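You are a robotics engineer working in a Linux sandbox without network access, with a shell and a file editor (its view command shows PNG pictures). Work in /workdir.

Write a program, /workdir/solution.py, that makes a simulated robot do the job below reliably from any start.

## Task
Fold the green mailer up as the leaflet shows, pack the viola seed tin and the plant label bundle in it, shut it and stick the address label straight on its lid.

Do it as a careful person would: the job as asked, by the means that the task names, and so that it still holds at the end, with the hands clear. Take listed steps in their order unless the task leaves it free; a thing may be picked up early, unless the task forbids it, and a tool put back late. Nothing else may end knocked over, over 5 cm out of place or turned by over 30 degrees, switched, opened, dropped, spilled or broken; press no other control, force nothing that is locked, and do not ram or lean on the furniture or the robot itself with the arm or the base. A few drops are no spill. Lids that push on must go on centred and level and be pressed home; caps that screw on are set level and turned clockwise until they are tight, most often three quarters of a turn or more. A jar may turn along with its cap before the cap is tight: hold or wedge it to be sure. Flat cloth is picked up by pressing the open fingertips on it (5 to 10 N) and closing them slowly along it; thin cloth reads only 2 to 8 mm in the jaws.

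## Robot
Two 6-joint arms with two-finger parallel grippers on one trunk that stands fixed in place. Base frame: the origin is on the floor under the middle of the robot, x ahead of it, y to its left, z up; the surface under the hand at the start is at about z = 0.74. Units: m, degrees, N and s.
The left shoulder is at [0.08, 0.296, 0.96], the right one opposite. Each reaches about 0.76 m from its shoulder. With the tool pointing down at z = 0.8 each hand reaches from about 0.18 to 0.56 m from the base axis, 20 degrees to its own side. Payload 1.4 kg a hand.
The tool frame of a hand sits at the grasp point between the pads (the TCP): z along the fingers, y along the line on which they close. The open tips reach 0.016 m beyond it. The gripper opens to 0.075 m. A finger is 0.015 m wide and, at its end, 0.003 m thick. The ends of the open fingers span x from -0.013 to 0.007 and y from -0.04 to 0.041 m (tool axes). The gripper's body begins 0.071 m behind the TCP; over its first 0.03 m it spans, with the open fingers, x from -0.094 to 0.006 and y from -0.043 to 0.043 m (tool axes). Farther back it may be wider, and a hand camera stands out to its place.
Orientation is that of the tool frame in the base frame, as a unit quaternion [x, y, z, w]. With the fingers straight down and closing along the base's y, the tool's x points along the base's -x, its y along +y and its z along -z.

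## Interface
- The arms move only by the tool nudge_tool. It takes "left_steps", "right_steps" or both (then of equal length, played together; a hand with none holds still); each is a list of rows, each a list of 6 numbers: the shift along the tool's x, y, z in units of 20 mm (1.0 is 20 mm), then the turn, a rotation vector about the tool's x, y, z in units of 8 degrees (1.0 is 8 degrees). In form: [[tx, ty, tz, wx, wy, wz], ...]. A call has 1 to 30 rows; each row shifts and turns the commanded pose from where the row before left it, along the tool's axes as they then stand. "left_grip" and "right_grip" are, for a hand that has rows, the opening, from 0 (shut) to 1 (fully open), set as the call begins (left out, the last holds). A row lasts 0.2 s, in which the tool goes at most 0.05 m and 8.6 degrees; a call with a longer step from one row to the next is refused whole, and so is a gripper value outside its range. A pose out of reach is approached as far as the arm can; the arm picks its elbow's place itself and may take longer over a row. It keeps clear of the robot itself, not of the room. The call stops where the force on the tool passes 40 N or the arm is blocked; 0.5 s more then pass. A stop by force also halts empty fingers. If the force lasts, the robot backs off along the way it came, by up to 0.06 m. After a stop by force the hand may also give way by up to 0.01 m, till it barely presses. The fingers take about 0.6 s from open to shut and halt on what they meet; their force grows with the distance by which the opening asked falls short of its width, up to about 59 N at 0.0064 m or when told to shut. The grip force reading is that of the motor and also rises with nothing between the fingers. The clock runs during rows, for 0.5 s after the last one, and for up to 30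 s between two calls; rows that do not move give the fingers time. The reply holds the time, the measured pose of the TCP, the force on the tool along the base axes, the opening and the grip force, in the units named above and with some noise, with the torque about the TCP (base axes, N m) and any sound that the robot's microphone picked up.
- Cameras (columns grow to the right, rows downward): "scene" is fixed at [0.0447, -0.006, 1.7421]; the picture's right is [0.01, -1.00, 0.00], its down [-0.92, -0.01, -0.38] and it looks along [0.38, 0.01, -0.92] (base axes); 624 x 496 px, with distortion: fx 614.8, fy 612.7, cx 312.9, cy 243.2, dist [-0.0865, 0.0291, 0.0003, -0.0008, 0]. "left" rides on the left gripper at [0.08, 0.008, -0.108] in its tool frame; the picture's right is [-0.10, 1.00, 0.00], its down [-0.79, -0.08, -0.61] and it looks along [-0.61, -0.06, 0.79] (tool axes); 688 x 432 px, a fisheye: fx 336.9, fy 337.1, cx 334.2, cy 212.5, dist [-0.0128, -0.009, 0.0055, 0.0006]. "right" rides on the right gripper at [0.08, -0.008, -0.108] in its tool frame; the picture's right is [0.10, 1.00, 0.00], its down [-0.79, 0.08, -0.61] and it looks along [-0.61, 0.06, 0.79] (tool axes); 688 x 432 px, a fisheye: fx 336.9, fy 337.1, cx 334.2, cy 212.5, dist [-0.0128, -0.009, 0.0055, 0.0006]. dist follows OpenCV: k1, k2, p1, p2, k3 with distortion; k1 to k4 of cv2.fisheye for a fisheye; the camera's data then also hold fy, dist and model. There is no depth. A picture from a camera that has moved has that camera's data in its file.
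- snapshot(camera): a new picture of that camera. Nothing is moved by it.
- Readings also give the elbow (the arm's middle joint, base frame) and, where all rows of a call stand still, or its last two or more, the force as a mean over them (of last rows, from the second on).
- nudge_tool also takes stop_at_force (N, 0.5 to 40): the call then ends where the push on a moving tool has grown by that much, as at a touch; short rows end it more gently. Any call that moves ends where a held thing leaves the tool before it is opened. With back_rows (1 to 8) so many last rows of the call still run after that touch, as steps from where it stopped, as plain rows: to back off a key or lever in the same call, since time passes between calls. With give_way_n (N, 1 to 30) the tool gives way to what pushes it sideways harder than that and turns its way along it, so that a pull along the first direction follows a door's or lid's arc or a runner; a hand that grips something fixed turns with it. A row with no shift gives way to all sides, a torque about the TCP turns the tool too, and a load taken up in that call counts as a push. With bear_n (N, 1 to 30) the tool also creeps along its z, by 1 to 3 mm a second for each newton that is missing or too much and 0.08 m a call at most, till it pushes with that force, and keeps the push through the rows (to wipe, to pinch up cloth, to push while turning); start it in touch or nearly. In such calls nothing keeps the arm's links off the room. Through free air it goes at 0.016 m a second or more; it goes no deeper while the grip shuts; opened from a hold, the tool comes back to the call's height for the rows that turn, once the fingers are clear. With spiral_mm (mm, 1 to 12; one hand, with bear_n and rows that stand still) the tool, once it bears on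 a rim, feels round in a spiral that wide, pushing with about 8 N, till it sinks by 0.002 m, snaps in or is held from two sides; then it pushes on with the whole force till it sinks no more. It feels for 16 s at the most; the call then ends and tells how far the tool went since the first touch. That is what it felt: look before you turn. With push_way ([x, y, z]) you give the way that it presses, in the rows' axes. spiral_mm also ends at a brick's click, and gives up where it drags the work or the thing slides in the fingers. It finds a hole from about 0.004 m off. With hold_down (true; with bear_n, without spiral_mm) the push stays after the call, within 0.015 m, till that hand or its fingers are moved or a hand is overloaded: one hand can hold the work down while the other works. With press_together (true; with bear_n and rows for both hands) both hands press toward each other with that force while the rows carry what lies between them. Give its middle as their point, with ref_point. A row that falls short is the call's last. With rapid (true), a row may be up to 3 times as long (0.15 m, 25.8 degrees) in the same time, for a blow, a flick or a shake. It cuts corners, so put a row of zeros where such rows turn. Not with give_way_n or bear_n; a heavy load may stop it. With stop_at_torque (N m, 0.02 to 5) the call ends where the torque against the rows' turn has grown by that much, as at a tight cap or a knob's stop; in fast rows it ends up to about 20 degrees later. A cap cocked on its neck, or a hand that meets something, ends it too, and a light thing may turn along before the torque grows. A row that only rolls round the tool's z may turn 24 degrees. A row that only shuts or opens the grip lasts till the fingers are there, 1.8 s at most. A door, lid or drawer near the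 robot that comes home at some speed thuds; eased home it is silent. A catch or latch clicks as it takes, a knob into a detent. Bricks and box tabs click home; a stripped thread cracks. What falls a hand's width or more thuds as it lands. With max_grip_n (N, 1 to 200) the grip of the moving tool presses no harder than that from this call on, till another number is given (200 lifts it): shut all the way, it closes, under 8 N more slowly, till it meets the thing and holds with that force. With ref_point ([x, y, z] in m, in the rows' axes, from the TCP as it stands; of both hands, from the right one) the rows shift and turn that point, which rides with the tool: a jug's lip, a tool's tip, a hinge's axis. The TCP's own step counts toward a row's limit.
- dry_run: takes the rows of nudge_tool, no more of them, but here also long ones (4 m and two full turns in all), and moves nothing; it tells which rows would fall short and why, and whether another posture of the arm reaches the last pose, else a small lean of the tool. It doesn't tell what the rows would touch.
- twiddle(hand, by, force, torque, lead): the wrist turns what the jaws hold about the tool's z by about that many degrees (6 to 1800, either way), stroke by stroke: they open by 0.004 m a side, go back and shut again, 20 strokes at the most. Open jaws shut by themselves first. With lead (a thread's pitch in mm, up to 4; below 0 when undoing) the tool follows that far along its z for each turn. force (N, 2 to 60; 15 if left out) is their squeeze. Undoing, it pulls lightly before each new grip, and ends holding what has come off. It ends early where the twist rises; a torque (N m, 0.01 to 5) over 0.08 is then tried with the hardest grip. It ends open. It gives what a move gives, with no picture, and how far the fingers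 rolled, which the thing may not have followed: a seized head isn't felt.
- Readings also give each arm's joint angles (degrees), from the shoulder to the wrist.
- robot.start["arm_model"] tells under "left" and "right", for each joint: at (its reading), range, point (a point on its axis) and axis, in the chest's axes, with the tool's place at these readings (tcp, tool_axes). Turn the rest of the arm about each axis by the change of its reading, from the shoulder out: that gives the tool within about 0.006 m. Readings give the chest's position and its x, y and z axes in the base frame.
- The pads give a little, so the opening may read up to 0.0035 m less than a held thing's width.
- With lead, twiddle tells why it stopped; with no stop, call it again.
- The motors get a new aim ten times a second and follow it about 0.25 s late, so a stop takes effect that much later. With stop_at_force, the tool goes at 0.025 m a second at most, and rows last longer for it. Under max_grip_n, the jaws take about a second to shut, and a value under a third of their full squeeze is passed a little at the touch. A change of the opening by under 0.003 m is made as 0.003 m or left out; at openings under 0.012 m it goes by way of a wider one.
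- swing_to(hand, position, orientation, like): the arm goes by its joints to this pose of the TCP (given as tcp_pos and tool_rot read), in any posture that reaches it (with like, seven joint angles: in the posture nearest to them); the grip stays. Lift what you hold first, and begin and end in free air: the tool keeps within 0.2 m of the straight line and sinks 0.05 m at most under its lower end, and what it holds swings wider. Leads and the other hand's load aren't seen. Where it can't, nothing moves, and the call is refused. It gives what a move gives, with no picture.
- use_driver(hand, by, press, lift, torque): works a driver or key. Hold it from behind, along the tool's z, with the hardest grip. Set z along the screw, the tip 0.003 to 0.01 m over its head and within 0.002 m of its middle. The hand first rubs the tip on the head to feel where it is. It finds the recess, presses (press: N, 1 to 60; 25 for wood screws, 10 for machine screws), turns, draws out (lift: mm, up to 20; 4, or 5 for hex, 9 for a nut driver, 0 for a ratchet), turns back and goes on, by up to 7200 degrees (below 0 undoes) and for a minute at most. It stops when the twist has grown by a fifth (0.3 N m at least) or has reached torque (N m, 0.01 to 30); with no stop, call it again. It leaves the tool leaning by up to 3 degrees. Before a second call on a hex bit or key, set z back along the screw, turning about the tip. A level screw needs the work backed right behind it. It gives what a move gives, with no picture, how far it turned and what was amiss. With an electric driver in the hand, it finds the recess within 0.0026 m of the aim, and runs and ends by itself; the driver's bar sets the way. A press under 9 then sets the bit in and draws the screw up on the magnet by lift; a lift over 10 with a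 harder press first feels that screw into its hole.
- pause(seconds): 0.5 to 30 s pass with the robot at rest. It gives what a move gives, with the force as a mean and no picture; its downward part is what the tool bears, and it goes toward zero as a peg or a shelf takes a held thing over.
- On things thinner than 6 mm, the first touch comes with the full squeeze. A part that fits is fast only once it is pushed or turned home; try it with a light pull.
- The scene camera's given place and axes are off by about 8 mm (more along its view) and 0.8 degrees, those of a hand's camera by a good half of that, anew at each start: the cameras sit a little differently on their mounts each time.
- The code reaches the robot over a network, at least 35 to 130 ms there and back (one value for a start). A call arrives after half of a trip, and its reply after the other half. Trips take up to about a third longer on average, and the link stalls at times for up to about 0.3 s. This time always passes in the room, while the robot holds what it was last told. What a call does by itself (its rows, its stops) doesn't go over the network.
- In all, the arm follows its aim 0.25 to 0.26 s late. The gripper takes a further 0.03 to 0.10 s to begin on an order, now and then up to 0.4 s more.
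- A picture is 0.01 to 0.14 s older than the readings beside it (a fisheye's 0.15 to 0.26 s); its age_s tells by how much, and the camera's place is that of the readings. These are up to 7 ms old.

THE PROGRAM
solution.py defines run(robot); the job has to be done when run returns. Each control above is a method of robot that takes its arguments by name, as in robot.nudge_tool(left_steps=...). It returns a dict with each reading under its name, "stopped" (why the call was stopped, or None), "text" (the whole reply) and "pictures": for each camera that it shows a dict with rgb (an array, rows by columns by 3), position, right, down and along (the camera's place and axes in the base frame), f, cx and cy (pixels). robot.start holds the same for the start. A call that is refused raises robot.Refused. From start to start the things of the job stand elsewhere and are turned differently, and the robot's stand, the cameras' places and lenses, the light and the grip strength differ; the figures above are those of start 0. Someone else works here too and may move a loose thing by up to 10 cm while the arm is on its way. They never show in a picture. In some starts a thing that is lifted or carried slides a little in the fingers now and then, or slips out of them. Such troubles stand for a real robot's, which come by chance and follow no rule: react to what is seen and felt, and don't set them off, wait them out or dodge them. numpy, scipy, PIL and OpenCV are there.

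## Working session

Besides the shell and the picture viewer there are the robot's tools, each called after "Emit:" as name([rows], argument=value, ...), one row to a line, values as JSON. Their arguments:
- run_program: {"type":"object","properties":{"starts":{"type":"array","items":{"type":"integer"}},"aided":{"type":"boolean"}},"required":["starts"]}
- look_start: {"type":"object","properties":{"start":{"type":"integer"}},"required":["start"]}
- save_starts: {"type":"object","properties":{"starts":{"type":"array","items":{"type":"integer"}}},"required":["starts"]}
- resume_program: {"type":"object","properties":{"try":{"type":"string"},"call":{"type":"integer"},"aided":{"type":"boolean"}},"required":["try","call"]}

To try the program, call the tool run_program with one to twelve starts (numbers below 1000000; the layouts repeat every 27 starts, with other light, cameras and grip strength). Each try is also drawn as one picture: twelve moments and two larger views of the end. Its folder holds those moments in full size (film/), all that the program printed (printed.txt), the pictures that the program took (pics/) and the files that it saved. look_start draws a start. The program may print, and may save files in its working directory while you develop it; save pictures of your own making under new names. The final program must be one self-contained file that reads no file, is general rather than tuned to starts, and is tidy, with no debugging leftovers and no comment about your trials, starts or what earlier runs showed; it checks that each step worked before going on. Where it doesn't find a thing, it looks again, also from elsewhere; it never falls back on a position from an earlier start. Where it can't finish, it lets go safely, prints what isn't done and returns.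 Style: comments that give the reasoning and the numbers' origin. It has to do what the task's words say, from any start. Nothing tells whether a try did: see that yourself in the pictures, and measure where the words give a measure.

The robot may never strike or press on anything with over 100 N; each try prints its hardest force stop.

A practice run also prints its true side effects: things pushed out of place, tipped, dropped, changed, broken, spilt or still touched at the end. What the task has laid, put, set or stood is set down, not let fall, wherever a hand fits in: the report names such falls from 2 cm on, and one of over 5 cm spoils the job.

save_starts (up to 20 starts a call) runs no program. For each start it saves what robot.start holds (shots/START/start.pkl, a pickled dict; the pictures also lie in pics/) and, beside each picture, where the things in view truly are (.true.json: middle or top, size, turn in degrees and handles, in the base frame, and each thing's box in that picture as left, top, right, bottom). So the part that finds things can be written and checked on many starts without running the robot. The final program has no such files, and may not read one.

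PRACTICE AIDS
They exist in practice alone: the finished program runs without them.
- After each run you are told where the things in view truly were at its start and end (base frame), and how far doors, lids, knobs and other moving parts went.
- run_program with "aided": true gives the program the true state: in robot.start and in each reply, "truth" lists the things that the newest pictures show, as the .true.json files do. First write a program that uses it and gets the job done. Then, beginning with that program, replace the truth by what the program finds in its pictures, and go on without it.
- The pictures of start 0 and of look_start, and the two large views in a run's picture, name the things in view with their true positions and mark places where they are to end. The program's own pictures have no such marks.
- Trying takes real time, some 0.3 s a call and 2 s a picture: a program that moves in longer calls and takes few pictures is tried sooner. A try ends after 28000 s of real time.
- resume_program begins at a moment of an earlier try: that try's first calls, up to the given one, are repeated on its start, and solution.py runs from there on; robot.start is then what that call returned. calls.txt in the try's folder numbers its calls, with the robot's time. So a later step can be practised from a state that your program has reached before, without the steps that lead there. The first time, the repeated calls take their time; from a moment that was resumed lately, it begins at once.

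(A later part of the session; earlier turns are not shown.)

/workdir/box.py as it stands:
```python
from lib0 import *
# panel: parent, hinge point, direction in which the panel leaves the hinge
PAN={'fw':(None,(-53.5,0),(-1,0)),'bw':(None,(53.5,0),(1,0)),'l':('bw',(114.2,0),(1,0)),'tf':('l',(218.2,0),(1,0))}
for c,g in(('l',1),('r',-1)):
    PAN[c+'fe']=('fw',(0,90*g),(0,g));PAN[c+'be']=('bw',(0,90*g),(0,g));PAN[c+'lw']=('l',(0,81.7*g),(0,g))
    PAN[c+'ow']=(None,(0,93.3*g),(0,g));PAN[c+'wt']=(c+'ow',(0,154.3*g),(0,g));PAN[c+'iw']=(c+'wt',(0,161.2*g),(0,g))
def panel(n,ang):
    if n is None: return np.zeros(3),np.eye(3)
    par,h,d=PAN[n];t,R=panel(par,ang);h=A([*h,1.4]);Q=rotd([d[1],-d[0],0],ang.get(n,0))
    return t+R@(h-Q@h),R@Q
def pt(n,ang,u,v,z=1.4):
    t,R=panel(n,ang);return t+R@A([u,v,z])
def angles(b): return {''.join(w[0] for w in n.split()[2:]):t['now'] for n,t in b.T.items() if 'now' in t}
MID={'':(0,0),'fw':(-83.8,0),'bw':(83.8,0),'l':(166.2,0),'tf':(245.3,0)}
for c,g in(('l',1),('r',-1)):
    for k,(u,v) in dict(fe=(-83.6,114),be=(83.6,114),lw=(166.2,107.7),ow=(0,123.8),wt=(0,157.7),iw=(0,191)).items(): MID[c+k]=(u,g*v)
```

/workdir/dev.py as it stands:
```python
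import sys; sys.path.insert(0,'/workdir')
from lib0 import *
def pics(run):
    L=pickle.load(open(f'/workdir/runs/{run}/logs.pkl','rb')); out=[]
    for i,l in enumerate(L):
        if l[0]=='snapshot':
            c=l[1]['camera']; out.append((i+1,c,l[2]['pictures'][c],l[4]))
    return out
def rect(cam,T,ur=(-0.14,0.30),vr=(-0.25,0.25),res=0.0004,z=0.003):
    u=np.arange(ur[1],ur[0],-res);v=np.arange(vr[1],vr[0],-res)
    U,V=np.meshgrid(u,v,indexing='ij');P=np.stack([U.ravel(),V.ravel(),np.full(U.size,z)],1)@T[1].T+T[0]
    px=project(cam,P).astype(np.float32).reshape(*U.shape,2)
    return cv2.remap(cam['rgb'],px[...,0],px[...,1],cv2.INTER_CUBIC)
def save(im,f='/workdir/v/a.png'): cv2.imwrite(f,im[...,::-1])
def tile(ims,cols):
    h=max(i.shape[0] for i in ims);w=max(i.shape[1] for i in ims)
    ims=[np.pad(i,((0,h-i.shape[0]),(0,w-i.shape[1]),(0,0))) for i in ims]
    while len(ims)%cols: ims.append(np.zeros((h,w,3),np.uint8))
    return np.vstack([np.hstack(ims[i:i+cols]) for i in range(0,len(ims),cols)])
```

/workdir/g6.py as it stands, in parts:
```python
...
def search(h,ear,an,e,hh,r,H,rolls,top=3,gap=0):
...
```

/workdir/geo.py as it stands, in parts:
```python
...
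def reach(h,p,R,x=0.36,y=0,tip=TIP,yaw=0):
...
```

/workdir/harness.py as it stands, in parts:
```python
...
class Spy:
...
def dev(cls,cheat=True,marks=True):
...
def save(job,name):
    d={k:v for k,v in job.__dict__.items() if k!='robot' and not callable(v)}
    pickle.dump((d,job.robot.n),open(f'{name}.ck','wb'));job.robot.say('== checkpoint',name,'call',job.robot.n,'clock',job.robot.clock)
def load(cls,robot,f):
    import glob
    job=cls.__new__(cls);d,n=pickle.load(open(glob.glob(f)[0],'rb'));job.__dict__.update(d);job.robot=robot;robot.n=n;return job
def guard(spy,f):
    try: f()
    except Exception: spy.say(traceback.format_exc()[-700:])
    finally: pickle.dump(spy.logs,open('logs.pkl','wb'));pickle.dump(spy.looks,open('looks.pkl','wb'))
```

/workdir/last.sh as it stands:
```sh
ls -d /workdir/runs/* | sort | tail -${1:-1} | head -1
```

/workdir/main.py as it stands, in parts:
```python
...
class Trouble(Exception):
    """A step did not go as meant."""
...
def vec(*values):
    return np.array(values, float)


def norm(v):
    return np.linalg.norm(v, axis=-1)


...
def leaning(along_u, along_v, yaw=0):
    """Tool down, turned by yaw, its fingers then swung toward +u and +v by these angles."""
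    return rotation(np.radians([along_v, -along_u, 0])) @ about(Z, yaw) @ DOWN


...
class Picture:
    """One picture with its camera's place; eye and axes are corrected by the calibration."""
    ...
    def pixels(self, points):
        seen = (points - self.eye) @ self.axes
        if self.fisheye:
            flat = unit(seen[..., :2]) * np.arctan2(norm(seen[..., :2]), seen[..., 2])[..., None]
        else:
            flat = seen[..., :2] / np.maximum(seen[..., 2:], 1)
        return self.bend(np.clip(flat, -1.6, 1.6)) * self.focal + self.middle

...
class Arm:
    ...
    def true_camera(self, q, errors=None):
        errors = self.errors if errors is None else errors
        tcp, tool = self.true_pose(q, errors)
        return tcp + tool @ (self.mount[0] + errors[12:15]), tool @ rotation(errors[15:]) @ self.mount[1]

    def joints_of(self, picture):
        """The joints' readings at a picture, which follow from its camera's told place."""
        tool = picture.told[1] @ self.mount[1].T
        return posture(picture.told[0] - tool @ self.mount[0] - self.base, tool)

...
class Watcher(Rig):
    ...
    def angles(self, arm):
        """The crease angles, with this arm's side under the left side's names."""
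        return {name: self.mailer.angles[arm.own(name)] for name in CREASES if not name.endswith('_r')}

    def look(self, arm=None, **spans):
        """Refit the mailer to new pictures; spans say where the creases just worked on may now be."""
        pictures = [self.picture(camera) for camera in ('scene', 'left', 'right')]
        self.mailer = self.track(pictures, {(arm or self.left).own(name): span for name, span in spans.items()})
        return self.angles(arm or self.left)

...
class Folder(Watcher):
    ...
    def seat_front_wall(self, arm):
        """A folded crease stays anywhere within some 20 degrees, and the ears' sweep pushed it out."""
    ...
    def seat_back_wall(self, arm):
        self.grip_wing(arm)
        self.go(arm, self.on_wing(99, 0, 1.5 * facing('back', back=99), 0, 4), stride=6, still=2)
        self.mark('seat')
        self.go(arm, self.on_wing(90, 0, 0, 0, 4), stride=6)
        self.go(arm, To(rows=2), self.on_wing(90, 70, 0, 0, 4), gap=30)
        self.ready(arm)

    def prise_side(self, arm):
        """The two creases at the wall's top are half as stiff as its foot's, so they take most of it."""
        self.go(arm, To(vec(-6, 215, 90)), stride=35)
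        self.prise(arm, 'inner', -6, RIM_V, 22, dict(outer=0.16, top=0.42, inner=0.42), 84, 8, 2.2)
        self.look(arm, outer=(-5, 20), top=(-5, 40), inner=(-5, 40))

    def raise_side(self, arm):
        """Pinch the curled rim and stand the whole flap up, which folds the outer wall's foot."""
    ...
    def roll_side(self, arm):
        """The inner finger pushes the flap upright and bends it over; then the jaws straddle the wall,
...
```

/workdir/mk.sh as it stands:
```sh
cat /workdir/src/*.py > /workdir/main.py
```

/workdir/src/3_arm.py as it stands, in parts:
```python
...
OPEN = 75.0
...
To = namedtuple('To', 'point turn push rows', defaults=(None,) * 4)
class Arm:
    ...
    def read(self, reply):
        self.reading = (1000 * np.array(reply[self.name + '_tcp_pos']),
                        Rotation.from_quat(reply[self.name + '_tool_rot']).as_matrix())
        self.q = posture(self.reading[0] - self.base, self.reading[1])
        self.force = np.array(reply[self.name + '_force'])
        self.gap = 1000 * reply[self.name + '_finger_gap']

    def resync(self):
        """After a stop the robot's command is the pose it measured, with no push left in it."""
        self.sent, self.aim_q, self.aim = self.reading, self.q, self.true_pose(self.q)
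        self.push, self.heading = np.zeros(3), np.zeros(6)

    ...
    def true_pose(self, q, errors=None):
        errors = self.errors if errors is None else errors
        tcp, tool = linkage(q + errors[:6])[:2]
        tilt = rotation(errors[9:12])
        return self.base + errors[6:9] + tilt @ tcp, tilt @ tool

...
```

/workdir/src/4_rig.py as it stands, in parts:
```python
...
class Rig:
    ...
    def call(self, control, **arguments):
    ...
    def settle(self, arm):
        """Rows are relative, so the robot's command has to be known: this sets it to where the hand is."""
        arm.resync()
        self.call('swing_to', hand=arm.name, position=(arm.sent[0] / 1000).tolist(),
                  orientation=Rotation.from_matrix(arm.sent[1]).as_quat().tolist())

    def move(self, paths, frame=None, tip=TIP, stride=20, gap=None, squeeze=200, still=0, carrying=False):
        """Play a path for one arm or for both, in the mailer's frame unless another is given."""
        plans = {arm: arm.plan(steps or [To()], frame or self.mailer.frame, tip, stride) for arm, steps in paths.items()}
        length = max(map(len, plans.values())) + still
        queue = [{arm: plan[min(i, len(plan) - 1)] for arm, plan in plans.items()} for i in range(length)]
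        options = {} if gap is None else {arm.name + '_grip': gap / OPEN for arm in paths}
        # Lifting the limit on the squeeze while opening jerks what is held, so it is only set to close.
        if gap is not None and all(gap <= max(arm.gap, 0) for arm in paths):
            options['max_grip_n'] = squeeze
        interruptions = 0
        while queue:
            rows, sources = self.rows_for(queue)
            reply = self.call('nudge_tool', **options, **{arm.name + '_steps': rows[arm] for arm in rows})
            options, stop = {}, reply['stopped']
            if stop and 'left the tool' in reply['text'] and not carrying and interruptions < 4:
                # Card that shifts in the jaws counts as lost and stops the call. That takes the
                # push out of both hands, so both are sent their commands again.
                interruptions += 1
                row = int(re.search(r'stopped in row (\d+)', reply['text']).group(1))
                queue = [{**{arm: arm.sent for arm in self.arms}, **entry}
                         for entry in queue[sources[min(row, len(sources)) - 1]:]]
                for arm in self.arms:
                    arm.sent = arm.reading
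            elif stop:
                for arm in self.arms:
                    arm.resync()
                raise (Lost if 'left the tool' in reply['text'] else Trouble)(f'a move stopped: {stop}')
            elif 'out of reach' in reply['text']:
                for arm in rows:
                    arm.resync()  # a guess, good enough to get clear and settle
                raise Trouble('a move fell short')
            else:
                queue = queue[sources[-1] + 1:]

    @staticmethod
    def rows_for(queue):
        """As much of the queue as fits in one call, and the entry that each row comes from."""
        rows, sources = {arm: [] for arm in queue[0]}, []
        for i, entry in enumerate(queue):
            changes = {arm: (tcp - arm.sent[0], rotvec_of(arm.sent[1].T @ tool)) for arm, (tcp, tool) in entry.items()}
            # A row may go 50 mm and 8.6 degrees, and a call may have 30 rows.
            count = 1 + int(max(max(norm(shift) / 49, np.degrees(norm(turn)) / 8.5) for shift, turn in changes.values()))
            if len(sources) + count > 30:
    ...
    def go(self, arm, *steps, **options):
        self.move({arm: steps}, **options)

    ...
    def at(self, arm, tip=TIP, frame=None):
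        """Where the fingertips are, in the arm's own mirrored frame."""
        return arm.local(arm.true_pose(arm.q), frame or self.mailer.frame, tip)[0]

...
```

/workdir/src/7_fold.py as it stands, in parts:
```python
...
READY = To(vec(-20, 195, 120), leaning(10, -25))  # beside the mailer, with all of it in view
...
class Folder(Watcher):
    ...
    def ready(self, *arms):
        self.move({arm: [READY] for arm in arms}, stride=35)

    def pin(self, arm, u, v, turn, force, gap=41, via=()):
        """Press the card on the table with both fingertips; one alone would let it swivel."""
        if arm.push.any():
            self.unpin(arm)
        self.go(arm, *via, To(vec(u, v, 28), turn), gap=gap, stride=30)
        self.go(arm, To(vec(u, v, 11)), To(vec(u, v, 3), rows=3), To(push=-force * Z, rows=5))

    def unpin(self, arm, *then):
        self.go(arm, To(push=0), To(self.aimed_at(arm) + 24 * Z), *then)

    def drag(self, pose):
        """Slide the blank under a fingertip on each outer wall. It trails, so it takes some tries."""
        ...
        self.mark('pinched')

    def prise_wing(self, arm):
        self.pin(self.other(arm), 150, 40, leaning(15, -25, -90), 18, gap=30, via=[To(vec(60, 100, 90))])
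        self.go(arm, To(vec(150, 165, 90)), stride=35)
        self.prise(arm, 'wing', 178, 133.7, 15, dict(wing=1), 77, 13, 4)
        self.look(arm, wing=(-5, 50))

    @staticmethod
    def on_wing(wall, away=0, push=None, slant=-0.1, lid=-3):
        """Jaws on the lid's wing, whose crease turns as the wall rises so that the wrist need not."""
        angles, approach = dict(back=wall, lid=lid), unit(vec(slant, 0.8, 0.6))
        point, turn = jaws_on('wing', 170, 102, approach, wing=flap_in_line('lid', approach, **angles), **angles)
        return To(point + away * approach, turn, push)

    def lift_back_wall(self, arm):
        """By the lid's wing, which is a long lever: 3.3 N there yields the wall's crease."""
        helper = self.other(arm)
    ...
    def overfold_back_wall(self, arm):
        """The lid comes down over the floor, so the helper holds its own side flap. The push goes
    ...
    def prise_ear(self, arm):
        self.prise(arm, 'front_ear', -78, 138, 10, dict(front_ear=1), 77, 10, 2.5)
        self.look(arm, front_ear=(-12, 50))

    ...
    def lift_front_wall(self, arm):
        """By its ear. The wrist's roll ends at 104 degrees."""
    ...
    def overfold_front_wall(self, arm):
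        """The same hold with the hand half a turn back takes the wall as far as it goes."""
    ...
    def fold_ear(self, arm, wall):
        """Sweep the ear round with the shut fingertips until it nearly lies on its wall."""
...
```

```bash
cd /workdir && python - <<'EOF'
p='/workdir/src/4_rig.py';s=open(p).read()
a=s.index("        interruptions = 0");b=s.index("    @staticmethod\n    def rows_for")
s=s[:a]+'''        interruptions = 0
        while queue:
            rows, sources = self.rows_for(queue)
            reply = self.call('nudge_tool', **options, **{arm.name + '_steps': rows[arm] for arm in rows})
            options, stop = {}, reply['stopped']
            short = re.search(r'out of reach.*?row (\\d+).*?short by ([\\d.]+) m and ([\\d.]+) deg', reply['text'])
            interruptions += bool(stop or short)
            if stop and 'left the tool' in reply['text'] and not carrying and interruptions < 5:
                # Card that shifts in the jaws counts as lost and stops the call. That takes the
                # push out of both hands, so both are sent their commands again.
                row = int(re.search(r'stopped in row (\\d+)', reply['text']).group(1))
                queue = [{**{arm: arm.sent for arm in self.arms}, **entry}
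                         for entry in queue[sources[min(row, len(sources)) - 1]:]]
                for arm in self.arms:
                    arm.sent = arm.reading
            elif stop:
                for arm in self.arms:
                    arm.resync()
                raise (Lost if 'left the tool' in reply['text'] else Trouble)(f'a move stopped: {stop}')
            elif short:
                # A row that falls short ends the call, and the command stays where that row got to.
                done = sources[int(short.group(1)) - 1]
                for arm in rows:
                    arm.sent = queue[done][arm]
                if float(short.group(2)) > 0.002 or float(short.group(3)) > 4 or interruptions >= 5:
                    for arm in rows:
                        arm.resync(arm.sent)
                    raise Trouble('a move fell short')
                queue = queue[done + 1:]
            else:
                queue = queue[sources[-1] + 1:]

'''+s[b:]
open(p,'w').write(s)
p='/workdir/src/3_arm.py';s=open(p).read()
s=s.replace('''    def resync(self):
        """After a stop the robot's command is the pose it measured, with no push left in it."""
        self.sent, self.aim_q, self.aim = self.reading, self.q, self.true_pose(self.q)''','''    def resync(self, sent=None):
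        """Aim at where the hand is. After a stop the robot's command is that pose too."""
        self.sent, self.aim_q, self.aim = sent or self.reading, self.q, self.true_pose(self.q)''')
open(p,'w').write(s)
p='/workdir/src/7_fold.py';s=open(p).read()
s=s.replace('''        self.move({arm: [READY] for arm in arms}, stride=35)
''','''        self.move({arm: [READY] for arm in arms}, stride=35)
        for arm in arms:
            if norm(self.at(arm) - READY.point) > 6:  # the count of the command has gone astray
                self.settle(arm)
                self.go(arm, READY)
''')
open(p,'w').write(s)
EOF
sh mk.sh; cat > solution.py <<'EOF'
import sys;sys.path.insert(0,'/workdir')
from harness import *
def run(robot):
    spy=Spy(robot)
    def f():
        j=load(dev(Folder),spy,'/workdir/runs/078*/cal.ck');L,R=j.arms
        j.ready(L,R);j.look()
        for i in range(3):
            if j.angles(L)['wing']<12: j.prise_wing(L)
        j.lift_back_wall(L);save(j,'lift')
        j.drag((395,4,0));save(j,'drag')
        j.overfold_back_wall(L);save(j,'back')
        j.pin(R,20,40,leaning(26,0),14,OPEN,via=[To(vec(-20,60,90),leaning(26,0))])
        for i in range(3):
            if j.angles(L)['front_ear']<12: j.prise_ear(L)
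        j.lift_front_wall(L);j.overfold_front_wall(L);save(j,'front')
        j.pin(R,10,55,leaning(26,-10),14)
        j.fold_ear(L,'front');j.fold_ear(L,'back');save(j,'ears1')
        j.unpin(R,To(vec(-10,70,95)),READY)
        j.pin(L,8,33,leaning(34,-6),12,via=[To(vec(-30,150,100),leaning(34,-6)),To(vec(-20,33,90))]);j.look()
        j.fold_ear(R,'front');j.fold_ear(R,'back');save(j,'ears2')
    guard(spy,f)
EOF
```

```text
(no output)
```

Emit:
resume_program(try="078_start18", call=53, aided=true)

```text
start 18: the program ran to its end; ended at 416 s after 151 calls; force stops 0; side effects: sp box is still touched; picture: runs/085_start18/film.png
truly, at the start (base frame, m): green mailer middle [0.361, 0.026, 0.741], turned -80.0 degrees; viola seed tin middle [0.336, 0.333, 0.748], turned -84.0 degrees; green mailer inside top [0.365, 0.027, 0.743], turned -80.0 degrees; plant label bundle middle [0.573, 0.271, 0.748], turned 88.0 degrees; address label middle [0.583, -0.3, 0.815], turned -84.0 degrees; green mailer left inner wall middle [0.327, 0.214, 0.741], turned to 0.0 degrees (shut 90.0, open 0.0); green mailer left wall top middle [0.333, 0.182, 0.741], turned to 0.0 degrees (shut 90.0, open 0.0); green mailer left outer wall middle [0.339, 0.148, 0.741], turned to -0.0 degrees (shut 90.0, open 0.0); green mailer left front ear middle [0.259, 0.123, 0.741], turned to -0.0 degrees (shut 90.0, open 0.0); green mailer left back ear middle [0.422, 0.152, 0.741], turned to 0.0 degrees (shut 90.0, open 0.0); green mailer right front ear middle [0.3, -0.1, 0.741], turned to -0.0 degrees (shut 90.0, open 0.0); green mailer front wall middle [0.278, 0.011, 0.741], turned to 0.0 degrees (shut 90.0, open 0.0); green mailer right outer wall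 middle [0.383, -0.096, 0.741], turned to -0.0 degrees (shut 90.0, open 0.0); green mailer right wall top middle [0.389, -0.129, 0.741], turned to 0.0 degrees (shut 90.0, open 0.0); green mailer right inner wall middle [0.395, -0.162, 0.741], turned to 0.0 degrees (shut 90.0, open 0.0); green mailer left lid wing middle [0.506, 0.158, 0.741], turned to 0.0 degrees (shut 90.0, open 0.0)
truly, at the end (base frame, m): green mailer middle [0.402, 0.015, 0.741], turned -86.0 degrees; viola seed tin middle [0.336, 0.333, 0.748], turned -84.0 degrees; green mailer inside top [0.406, 0.015, 0.743], turned -86.0 degrees; plant label bundle middle [0.573, 0.271, 0.748], turned 88.0 degrees; address label middle [0.583, -0.3, 0.815], turned -84.0 degrees; green mailer left front ear middle [0.355, 0.102, 0.777], turned to 89.5 degrees (shut 90.0, open 0.0); green mailer front wall middle [0.338, 0.011, 0.77], turned to 69.2 degrees (shut 90.0, open 0.0); green mailer back wall middle [0.467, 0.019, 0.77], turned to 67.2 degrees (shut 90.0, open 0.0); green mailer left outer wall middle [0.394, 0.138, 0.742], turned to 0.3 degrees (shut 90.0, open 0.0); green mailer left wall top middle [0.392, 0.172, 0.742], turned to -0.3 degrees (shut 90.0, open 0.0); green mailer right front ear middle [0.365, -0.074, 0.777], turned to 100.1 degrees (shut 90.0, open 0.0); green mailer right back ear middle [0.451, -0.067, 0.777], turned to 103.0 degrees (shut 90.0, open 0.0); green mailer right inner wall middle [0.414, -0.176, 0.743], turned to -0.0 degrees (shut 90.0, open 0.0); green mailer lid middle [0.496, 0.02, 0.847], turned to 3.8 degrees (shut 90.0, open 0.0); green mailer right wall top middle [0.412, -0.143, 0.742], turned to 0.8 degrees (shut 90.0, open 0.0); green mailer left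 lid wing middle [0.491, 0.125, 0.847], turned to -3.6 degrees (shut 90.0, open 0.0)
truly, parts that move: green mailer left inner wall turns from 90 (shut) to 0 (open) degrees: 0 at the start, -1.1 to 0 on the way, -0.3 at the end; green mailer left wall top turns from 90 (shut) to 0 (open) degrees: 0 at the start, -1.5 to 0.4 on the way, -0.3 at the end; green mailer left outer wall turns from 90 (shut) to 0 (open) degrees: -0 at the start, -4.3 to 0.4 on the way, 0.3 at the end; green mailer left front ear turns from 90 (shut) to 0 (open) degrees: -0 at the start, -31.1 to 154.5 on the way, 89.5 at the end; green mailer left back ear turns from 90 (shut) to 0 (open) degrees: 0 at the start, -30.5 to 164.1 on the way, 98.3 at the end; green mailer right front ear turns from 90 (shut) to 0 (open) degrees: -0 at the start, -19.4 to 166.9 on the way, 100.1 at the end; green mailer front wall turns from 90 (shut) to 0 (open) degrees: 0 at the start, 0 to 143.5 on the way, 69.2 at the end; green mailer right outer wall turns from 90 (shut) to 0 (open) degrees: -0 at the start, -0.1 to 4.7 on the way, 0.4 at the end
```

```bash
cd /workdir && tail -n +9 $(sh last.sh)/log.txt
```

```text
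90 LOOK [357.1  27.2  14.2] bw=58 llw=12
== checkpoint lift call 90 clock 144.0
97 LOOK [391.4   5.5   3.5] bw=54 llw=12
== checkpoint drag call 97 clock 153.5
103   pinched bw=54 llw=22 | d [1. 0.] -0.1 L[109 100  99][-3  0 -2]g2.4 R[  8 141   0][-2  1 -3]g0.0
105   118 bw=116 llw=-16 | d [0. 0.] 0.0 L[ 10 103 103][ 3  2 -5]g2.4 R[  8 141   0][-2  1 -3]g0.0
107   150 bw=140 l=7 lbe=-6 rbe=-6 llw=-28 | d [0. 1.] 0.0 L[-31 100  77][9 1 6]g2.4 R[  8 141  -1][-2  1 -4]g0.0
109   166 bw=144 l=21 lbe=-16 rbe=-16 llw=-27 | d [1. 0.] -0.3 L[-42 100  60][13  2 16]g2.4 R[  8 141   0][-2  1 -3]g0.0
117 LOOK [392.5   5.5   3.5] bw=89 l=4 lbe=-15 rbe=-15 llw=-4
== checkpoint back call 117 clock 208.0
126   edge9 bw=80 lbe=-15 rbe=-15 | d [1. 6.] 1.8 L[-65 103  11][-4  1  0]g75.1 R[18 40  1][-2  0 -2]g75.1
128   thrust bw=80 lbe=-15 rbe=-15 | d [1. 6.] 1.8 L[-65 103  11][-4  0  0]g75.1 R[16 36  2][-4 -4 -1]g75.1
130   prised bw=80 lfe=79 lbe=-15 rbe=-15 | d [1. 6.] 1.9 L[-65  65  60][-4 -4  4]g74.8 R[18 39  1][-2 -1 -2]g75.1
134 LOOK [393.5  11.9   5.4] bw=80 l=4 lfe=38 lbe=-15 rbe=-15 llw=-4
137   under bw=80 lfe=38 lbe=-15 rbe=-15 | d [ 0. -0.] -0.1 L[-90 105  17][-2  1  1]g24.1 R[15 46  1][-2 -1 -2]g75.1
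139   pinched bw=80 lfe=36 lbe=-15 rbe=-15 | d [ 0. -0.] -0.1 L[-91 104  14][-3  0  2]g2.0 R[15 46  1][-2 -1 -2]g75.1
141   104 fw=101 bw=78 lbe=-15 rbe=-15 low=-4 | d [-0. -0.] 1.3 L[-49 108  38][-3  0  3]g2.0 R[15 43  3][-2 -3  0]g74.5
146 LOOK [394.3  12.5   6.4] fw=51 bw=78 l=4 lfe=23 lbe=-15 rbe=-15 llw=-4
150   pinched fw=51 bw=78 lfe=18 lbe=-15 rbe=-15 | d [ 1. -0.] -0.2 L[-70 106  31][ 1 -1  0]g2.0 R[14 46  2][-1 -2 -1]g74.8
152   top fw=136 bw=78 lfe=-29 lbe=-15 rbe=-15 | d [-1. -1.] 0.7 L[-34 102  32][-10  -3   8]g6.5 R[20 45  2][ 4 -2 -1]g75.1
159 LOOK [399.7  15.2   3.9] fw=85 bw=76 l=4 lfe=-5 rfe=-7 lbe=-15 rbe=-15 llw=-4
== checkpoint front call 159 clock 292.0
165   front_ear fw=72 bw=76 l=4 lfe=153 rfe=-7 lbe=-15 rbe=-15 | d [-0. -0.] -0.1 L[-39  62  27][-5 -1 -1]g0.0 R[ 9 57  4][-1  2  1]g40.8
171 LOOK [399.6  14.9   3.9] fw=72 bw=76 l=4 lfe=153 rfe=-7 lbe=-15 rbe=-15 llw=-4
174   back_ear fw=72 bw=68 l=4 lfe=92 rfe=-7 lbe=162 rbe=-15 | d [ 0. -0.] -0.2 L[54 59 32][7 1 3]g0.0 R[10 57  4][0 2 1]g40.8
180 LOOK [400.4  15.    3.9] fw=72 bw=68 l=4 lfe=92 rfe=-7 lbe=162 rbe=-14 llw=-4
== checkpoint ears1 call 180 clock 351.3
186 LOOK [400.7  14.8   3.8] fw=72 bw=68 l=4 lfe=90 rfe=-7 lbe=98 rbe=-14 llw=-4
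189   front_ear fw=69 bw=68 lfe=90 rfe=165 lbe=98 rbe=-14 | d [ 0. -0.] -0.1 L[ 8 34  7][1 0 4]g40.8 R[-45  60  31][-5 -3 -1]g0.0
195 LOOK [401.2  14.6   3.5] fw=69 bw=68 l=4 lfe=90 rfe=100 lbe=98 rbe=-14 llw=-4
198   back_ear fw=69 bw=64 lfe=90 rfe=100 lbe=98 rbe=171 | d [0. 0.] 0.1 L[ 8 34  7][1 0 4]g40.8 R[60 59 32][9 1 3]g0.0
204 LOOK [402.1  14.4   3.5] fw=69 bw=67 l=4 lfe=90 rfe=100 lbe=98 rbe=103 llw=-4
== checkpoint ears2 call 204 clock 415.3
```

```bash
cd /workdir && cat > solution.py <<'EOF'
import sys;sys.path.insert(0,'/workdir')
from harness import *
def run(robot):
    spy=Spy(robot)
    def f():
        j=load(dev(Folder),spy,'/workdir/runs/085*/ears2.ck');L,R=j.arms
        j.unpin(L,To(vec(-10,70,95)),READY)
        j.pin(R,8,33,leaning(34,-6),12,via=[To(vec(-30,150,100),leaning(34,-6)),To(vec(-20,33,90))]);j.look()
        j.seat_front_wall(L);j.look();j.seat_back_wall(L);j.look();save(j,'seated')
        for i in range(3):
            if j.angles(L)['top']+j.angles(L)['inner']<12: j.prise_side(L)
        j.raise_side(L);save(j,'raised')
        j.pin(R,0,130,leaning(32,-12),12,via=[To(vec(-25,40,90)),To(vec(-25,130,90))]);j.look()
        j.roll_side(L);save(j,'side1')
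        j.unpin(R);j.ready(R);j.look()
        for i in range(3):
            if j.angles(R)['top']+j.angles(R)['inner']<12: j.prise_side(R)
        j.raise_side(R);j.roll_side(R);save(j,'side2');j.look()
    guard(spy,f)
EOF
```

```text
(no output)
```

Emit:
resume_program(try="085_start18", call=204, aided=true)

```text
start 18: the program ran to its end; ended at 564 s after 122 calls; force stops 0; side effects: sp box is still touched; sp box right side is still touched; sp box right inner is still touched; sp box left side is still touched; sp box left inner is still touched; picture: runs/086_start18/film.png
truly, at the start (base frame, m): green mailer middle [0.361, 0.026, 0.741], turned -80.0 degrees; viola seed tin middle [0.336, 0.333, 0.748], turned -84.0 degrees; green mailer inside top [0.365, 0.027, 0.743], turned -80.0 degrees; plant label bundle middle [0.573, 0.271, 0.748], turned 88.0 degrees; address label middle [0.583, -0.3, 0.815], turned -84.0 degrees; green mailer left inner wall middle [0.327, 0.214, 0.741], turned to 0.0 degrees (shut 90.0, open 0.0); green mailer left wall top middle [0.333, 0.182, 0.741], turned to 0.0 degrees (shut 90.0, open 0.0); green mailer left outer wall middle [0.339, 0.148, 0.741], turned to -0.0 degrees (shut 90.0, open 0.0); green mailer left front ear middle [0.259, 0.123, 0.741], turned to -0.0 degrees (shut 90.0, open 0.0); green mailer left back ear middle [0.422, 0.152, 0.741], turned to 0.0 degrees (shut 90.0, open 0.0); green mailer right front ear middle [0.3, -0.1, 0.741], turned to -0.0 degrees (shut 90.0, open 0.0); green mailer front wall middle [0.278, 0.011, 0.741], turned to 0.0 degrees (shut 90.0, open 0.0); green mailer right outer wall middle [0.383, -0.096, 0.741], turned to -0.0 degrees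 (shut 90.0, open 0.0); green mailer right wall top middle [0.389, -0.129, 0.741], turned to 0.0 degrees (shut 90.0, open 0.0); green mailer right inner wall middle [0.395, -0.162, 0.741], turned to 0.0 degrees (shut 90.0, open 0.0); green mailer left lid wing middle [0.506, 0.158, 0.741], turned to 0.0 degrees (shut 90.0, open 0.0)
truly, at the end (base frame, m): green mailer middle [0.39, 0.032, 0.742], turned -83.0 degrees; viola seed tin middle [0.336, 0.333, 0.748], turned -84.0 degrees; green mailer inside top [0.394, 0.032, 0.743], turned -83.0 degrees; plant label bundle middle [0.573, 0.271, 0.748], turned 88.0 degrees; address label middle [0.583, -0.3, 0.815], turned -84.0 degrees; green mailer right outer wall middle [0.401, -0.061, 0.772], turned to 89.6 degrees (shut 90.0, open 0.0); green mailer right inner wall middle [0.4, -0.054, 0.773], turned to 96.2 degrees (shut 90.0, open 0.0); green mailer left outer wall middle [0.379, 0.124, 0.772], turned to 90.3 degrees (shut 90.0, open 0.0); green mailer left inner wall middle [0.379, 0.118, 0.773], turned to 99.0 degrees (shut 90.0, open 0.0); green mailer left front ear middle [0.348, 0.118, 0.771], turned to 89.8 degrees (shut 90.0, open 0.0); green mailer right front ear middle [0.37, -0.061, 0.771], turned to 89.5 degrees (shut 90.0, open 0.0); green mailer right wall top middle [0.4, -0.058, 0.803], turned to 84.3 degrees (shut 90.0, open 0.0); green mailer left wall top middle [0.379, 0.121, 0.803], turned to 81.5 degrees (shut 90.0, open 0.0); green mailer front wall middle [0.336, 0.026, 0.772], turned to 88.5 degrees (shut 90.0, open 0.0); green mailer back wall middle [0.444, 0.038, 0.772], turned to 88.5 degrees (shut 90.0, open 0.0); green mailer right lid wing middle [0.454, -0.065, 0.855], turned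 to -0.5 degrees (shut 90.0, open 0.0)
truly, parts that move: green mailer left inner wall turns from 90 (shut) to 0 (open) degrees: 0 at the start, -1.1 to 110.6 on the way, 99 at the end; green mailer left wall top turns from 90 (shut) to 0 (open) degrees: 0 at the start, -1.5 to 97.8 on the way, 81.5 at the end; green mailer left outer wall turns from 90 (shut) to 0 (open) degrees: -0 at the start, -4.3 to 90.4 on the way, 90.3 at the end; green mailer left front ear turns from 90 (shut) to 0 (open) degrees: -0 at the start, -31.1 to 154.5 on the way, 89.8 at the end; green mailer left back ear turns from 90 (shut) to 0 (open) degrees: 0 at the start, -30.5 to 164.1 on the way, 89.8 at the end; green mailer right front ear turns from 90 (shut) to 0 (open) degrees: -0 at the start, -19.4 to 166.9 on the way, 89.5 at the end; green mailer front wall turns from 90 (shut) to 0 (open) degrees: 0 at the start, 0 to 143.5 on the way, 88.5 at the end; green mailer right outer wall turns from 90 (shut) to 0 (open) degrees: -0 at the start, -0.1 to 90.5 on the way, 89.6 at the end
```

```bash
cd /workdir && cat $(sh last.sh)/log.txt
```

```text
210 LOOK [402.2  14.9   3.7] fw=69 bw=68 l=4 lfe=89 rfe=99 lbe=98 rbe=103 llw=-4
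212   seat fw=93 bw=68 lfe=89 rfe=99 lbe=98 rbe=103 | d [ 1. -0.] -0.7 L[-59  63  47][-3  1  0]g0.0 R[ 8 34  4][0 0 1]g41.1
216 LOOK [403.8  14.9   3. ] fw=86 bw=68 l=4 lfe=89 rfe=99 lbe=98 rbe=103 llw=-4
220   pinched fw=86 bw=67 l=4 lfe=89 rfe=99 lbe=98 rbe=103 llw=13 | d [ 0. -0.] -0.1 L[ 89 100 109][ 0 -2 -3]g2.4 R[ 7 34  4][1 0 1]g41.1
222   seat fw=86 bw=87 l=15 lfe=89 rfe=99 lbe=98 rbe=103 llw=-10 | d [-3.  1.] 3.2 L[ 40 104 114][ 5  2 -3]g2.4 R[ 6 33  4][ 0 -1  1]g41.1
228 LOOK [400.7  15.9   6.3] fw=86 bw=86 l=6 lfe=89 rfe=99 lbe=98 rbe=103 llw=-5
== checkpoint seated call 228 clock 451.9
234   edge5 fw=86 bw=86 l=6 lfe=89 rfe=99 lbe=98 rbe=103 llw=-5 | d [0. 0.] 0.0 L[  5 183  15][-4 -1  1]g75.1 R[ 8 34  4][ 0 -1  1]g41.1
236   thrust fw=86 bw=86 l=6 lfe=89 rfe=99 lbe=98 rbe=103 llw=-5 | d [0. 0.] 0.0 L[  5 180  15][-3 -3  1]g75.1 R[ 7 30  5][ 0 -5  2]g41.5
238   prised fw=86 bw=86 l=6 lfe=89 rfe=99 lbe=98 rbe=103 llw=-5 liw=13 | d [ 0. -0.] 0.0 L[  4 121  90][ -4 -11   0]g75.1 R[ 9 34  4][ 1 -1  1]g41.1
242 LOOK [400.8  15.8   6.3] fw=86 bw=86 l=6 lfe=89 rfe=99 lbe=98 rbe=103 llw=-5 lwt=3 liw=13
246   pinched fw=86 bw=86 l=6 lfe=89 rfe=99 lbe=98 rbe=103 llw=-5 lwt=10 liw=24 | d [0. 1.] 0.2 L[ -2 191  27][-2 -1  1]g2.4 R[ 9 33  5][ 1 -2  2]g41.1
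248   up fw=86 bw=86 l=6 lfe=89 rfe=99 lbe=98 rbe=103 llw=-5 low=75 lwt=5 liw=13 | d [ 2. -1.] -1.0 L[  1  99 113][1 6 5]g2.4 R[10 33  6][ 2 -2  3]g41.1
253 LOOK [402.5  17.    5.8] fw=86 bw=86 l=6 lfe=89 rfe=99 lbe=98 rbe=103 llw=-5 low=36 lwt=5 liw=13
== checkpoint raised call 253 clock 481.1
259 LOOK [403.3  18.    6.2] fw=86 bw=86 l=6 lfe=89 rfe=99 lbe=98 rbe=103 llw=-5 low=36 lwt=5 liw=13
262   arc fw=86 bw=87 l=5 lfe=90 rfe=99 lbe=98 rbe=103 llw=-5 low=90 lwt=66 liw=38 | d [ 0. -0.] -0.1 L[ 3 74 51][-1  2 -5]g50.3 R[  0 131   7][2 0 4]g40.8
265   down fw=86 bw=86 l=5 lfe=90 rfe=99 lbe=90 rbe=103 llw=-5 low=90 lwt=98 liw=51 | d [ 0. -0.] 0.0 L[ 4 72 23][ 4 -5  6]g36.0 R[  0 131   7][2 0 4]g40.8
267   squeezed fw=86 bw=86 l=5 lfe=90 rfe=99 lbe=90 rbe=103 llw=-5 low=90 lwt=70 liw=111 | d [ 1. -0.] 0.0 L[ 5 86 24][ 5 -4  9]g8.5 R[  0 131   7][2 0 4]g40.8
270   10 fw=86 bw=86 l=5 lfe=90 rfe=99 lbe=90 rbe=103 llw=-5 low=90 lwt=74 liw=106 | d [ 1. -0.] 0.0 L[ 4 87 22][ 4 -3  8]g9.2 R[  1 131   7][2 0 4]g40.8
  ! 271 heard: click, click
272   16 fw=87 bw=87 l=5 lfe=90 rfe=99 lbe=90 rbe=103 llw=-5 low=90 lwt=82 liw=98 | d [ 1. -0.] -0.0 L[ 2 88 11][ 2 -2 -3]g9.5 R[  0 131   7][2 0 4]g40.8
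274   22 fw=88 bw=89 l=5 lfe=90 rfe=99 lbe=90 rbe=103 llw=-5 low=90 lwt=82 liw=98 | d [ 1. -0.] 0.0 L[-2 90  3][ -2   0 -11]g9.2 R[  0 131   7][2 0 4]g40.8
== checkpoint side1 call 275 clock 507.4
280 LOOK [398.4  20.9   6.3] fw=88 bw=88 l=4 lfe=90 rfe=99 lbe=90 rbe=103 llw=-4 low=90 lwt=82 liw=98
288   edge9 fw=88 bw=88 l=4 lfe=90 rfe=99 lbe=90 rbe=103 llw=-4 low=90 lwt=82 liw=98 | d [-1. 13.] -0.3 L[ 1 98  7][ -4  11 -10]g8.8 R[  3 174  15][ -5 -10   1]g75.1
290   thrust fw=88 bw=88 l=4 lfe=90 rfe=99 lbe=90 rbe=103 llw=-4 low=90 lwt=82 liw=98 | d [-2. 12.] -0.0 L[-2 96  8][-6 10 -9]g8.8 R[  3 174  15][-5 -9  1]g75.1
292   prised fw=87 bw=89 l=4 lfe=90 rfe=99 lbe=90 rbe=103 llw=-4 low=90 row=12 lwt=82 rwt=47 liw=98 riw=14 | d [-3. 13.] 0.2 L[-2 98  7][ -6  11 -10]g8.8 R[  4 130  85][-5 -3 -5]g75.1
296 LOOK [394.4  32.8   6.5] fw=88 bw=88 l=5 lfe=90 rfe=99 lbe=90 rbe=103 llw=-4 low=90 lwt=82 rwt=19 liw=99
300   pinched fw=88 bw=88 l=6 lfe=90 rfe=99 lbe=90 rbe=103 llw=-4 low=90 lwt=82 rwt=28 liw=99 riw=8 | d [-0. -2.] 0.2 L[ 1 83  8][-7  9 -9]g8.8 R[  2 194  26][2 2 0]g2.4
302   up fw=82 bw=86 l=8 lfe=90 rfe=99 lbe=90 rbe=103 llw=-4 low=90 row=82 lwt=82 rwt=11 liw=98 riw=-4 | d [2. 2.] 1.7 L[ 1 84  8][-7 10 -9]g9.5 R[  6  97 117][6 5 9]g2.7
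307 LOOK [393.1  29.4   7.1] fw=88 bw=88 l=4 lfe=90 rfe=99 lbe=90 rbe=103 llw=-4 low=90 row=39 lwt=81 rwt=18 liw=99
310   arc fw=88 bw=88 l=4 lfe=90 rfe=99 lbe=90 rbe=103 llw=-4 low=90 row=90 lwt=81 rwt=94 liw=99 riw=11 | d [-1.  0.] -0.2 L[ 1 85  8][-9  8 -9]g8.8 R[ 0 77 45][ -3   6 -10]g50.7
313   down fw=88 bw=89 l=4 lfe=90 rfe=93 lbe=90 rbe=94 llw=-4 low=90 row=90 lwt=81 rwt=99 liw=99 riw=48 | d [-2.  1.] -0.7 L[ 0 87  7][-10   9 -10]g8.8 R[ 4 78 24][5 1 7]g35.7
315   squeezed fw=89 bw=89 lfe=90 rfe=90 lbe=90 rbe=90 llw=-4 low=90 row=90 lwt=82 rwt=69 liw=99 riw=111 | d [-2.  5.] 0.1 L[ 0 89  7][-11  12 -10]g8.8 R[ 7 89 26][ 7 -1 11]g8.5
  ! 317 heard: click, click
318   10 fw=88 bw=89 lfe=90 rfe=90 lbe=90 rbe=90 llw=-4 low=90 row=90 lwt=82 rwt=81 liw=99 riw=100 | d [-2.  4.] 0.2 L[ 0 89  7][-11  12 -10]g8.8 R[ 5 89 22][ 5 -1  8]g9.2
320   16 fw=89 bw=89 l=4 lfe=90 rfe=90 lbe=90 rbe=90 llw=-4 low=90 row=90 lwt=82 rwt=82 liw=99 riw=99 | d [-2.  4.] 0.2 L[-1 89  7][-11  12 -10]g8.8 R[ 3 89 14][ 3 -1  0]g9.2
322   22 fw=88 bw=89 l=4 lfe=90 rfe=90 lbe=90 rbe=90 llw=-4 low=90 row=90 lwt=82 rwt=84 liw=99 riw=96 | d [-2.  4.] -0.1 L[-1 89  7][-11  11 -10]g8.8 R[-1 92  1][ -1   2 -13]g9.5
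== checkpoint side2 call 323 clock 563.3
326 LOOK [389.7  32.2   6.9] fw=88 bw=88 l=5 lfe=90 rfe=90 lbe=90 rbe=90 llw=-4 low=90 row=90 lwt=82 rwt=84 liw=99 riw=96
```

```bash
cd /workdir
python - <<'EOF'
from harness import *
from dev import tile,save as sv
import json
D=pickle.load(open('runs/078_start18/cal.ck','rb'))[0];L=D['left']
c=json.load(open(f'runs/080_start18/pics/078_left.json'));c['rgb']=cv2.imread(f'runs/080_start18/pics/078_left.png')[...,::-1].copy()
p=Picture(c,np.ones(3));q=L.joints_of(p);p.eye,p.axes=L.true_camera(q);tcp,T=L.true_pose(q)
zs=np.arange(30,-90,-.25);ys=np.arange(-75,75,.25)
G=np.stack(np.meshgrid(zs,ys,indexing='ij'),-1);P=tcp+np.stack([6+0*G[...,0],G[...,1],G[...,0]],-1)@T.T
px=p.pixels(P).astype(np.float32);im=cv2.remap(c['rgb'],px[...,0],px[...,1],cv2.INTER_LINEAR);im=(255*(im/255.)**0.5).astype(np.uint8)
for z in range(-84,30,20): im[int((30-z)*4),::3]=(255,0,0)
for y in (-57.5,-47.5,-37.5,37.5,47.5,57.5): im[::3,int((y+75)*4)]=(255,0,0)
f=cv2.imread('runs/086_start18/film.png')[...,::-1][600:,:640]
sv(tile([im,f],2))
EOF
```

```text
(no output)
```

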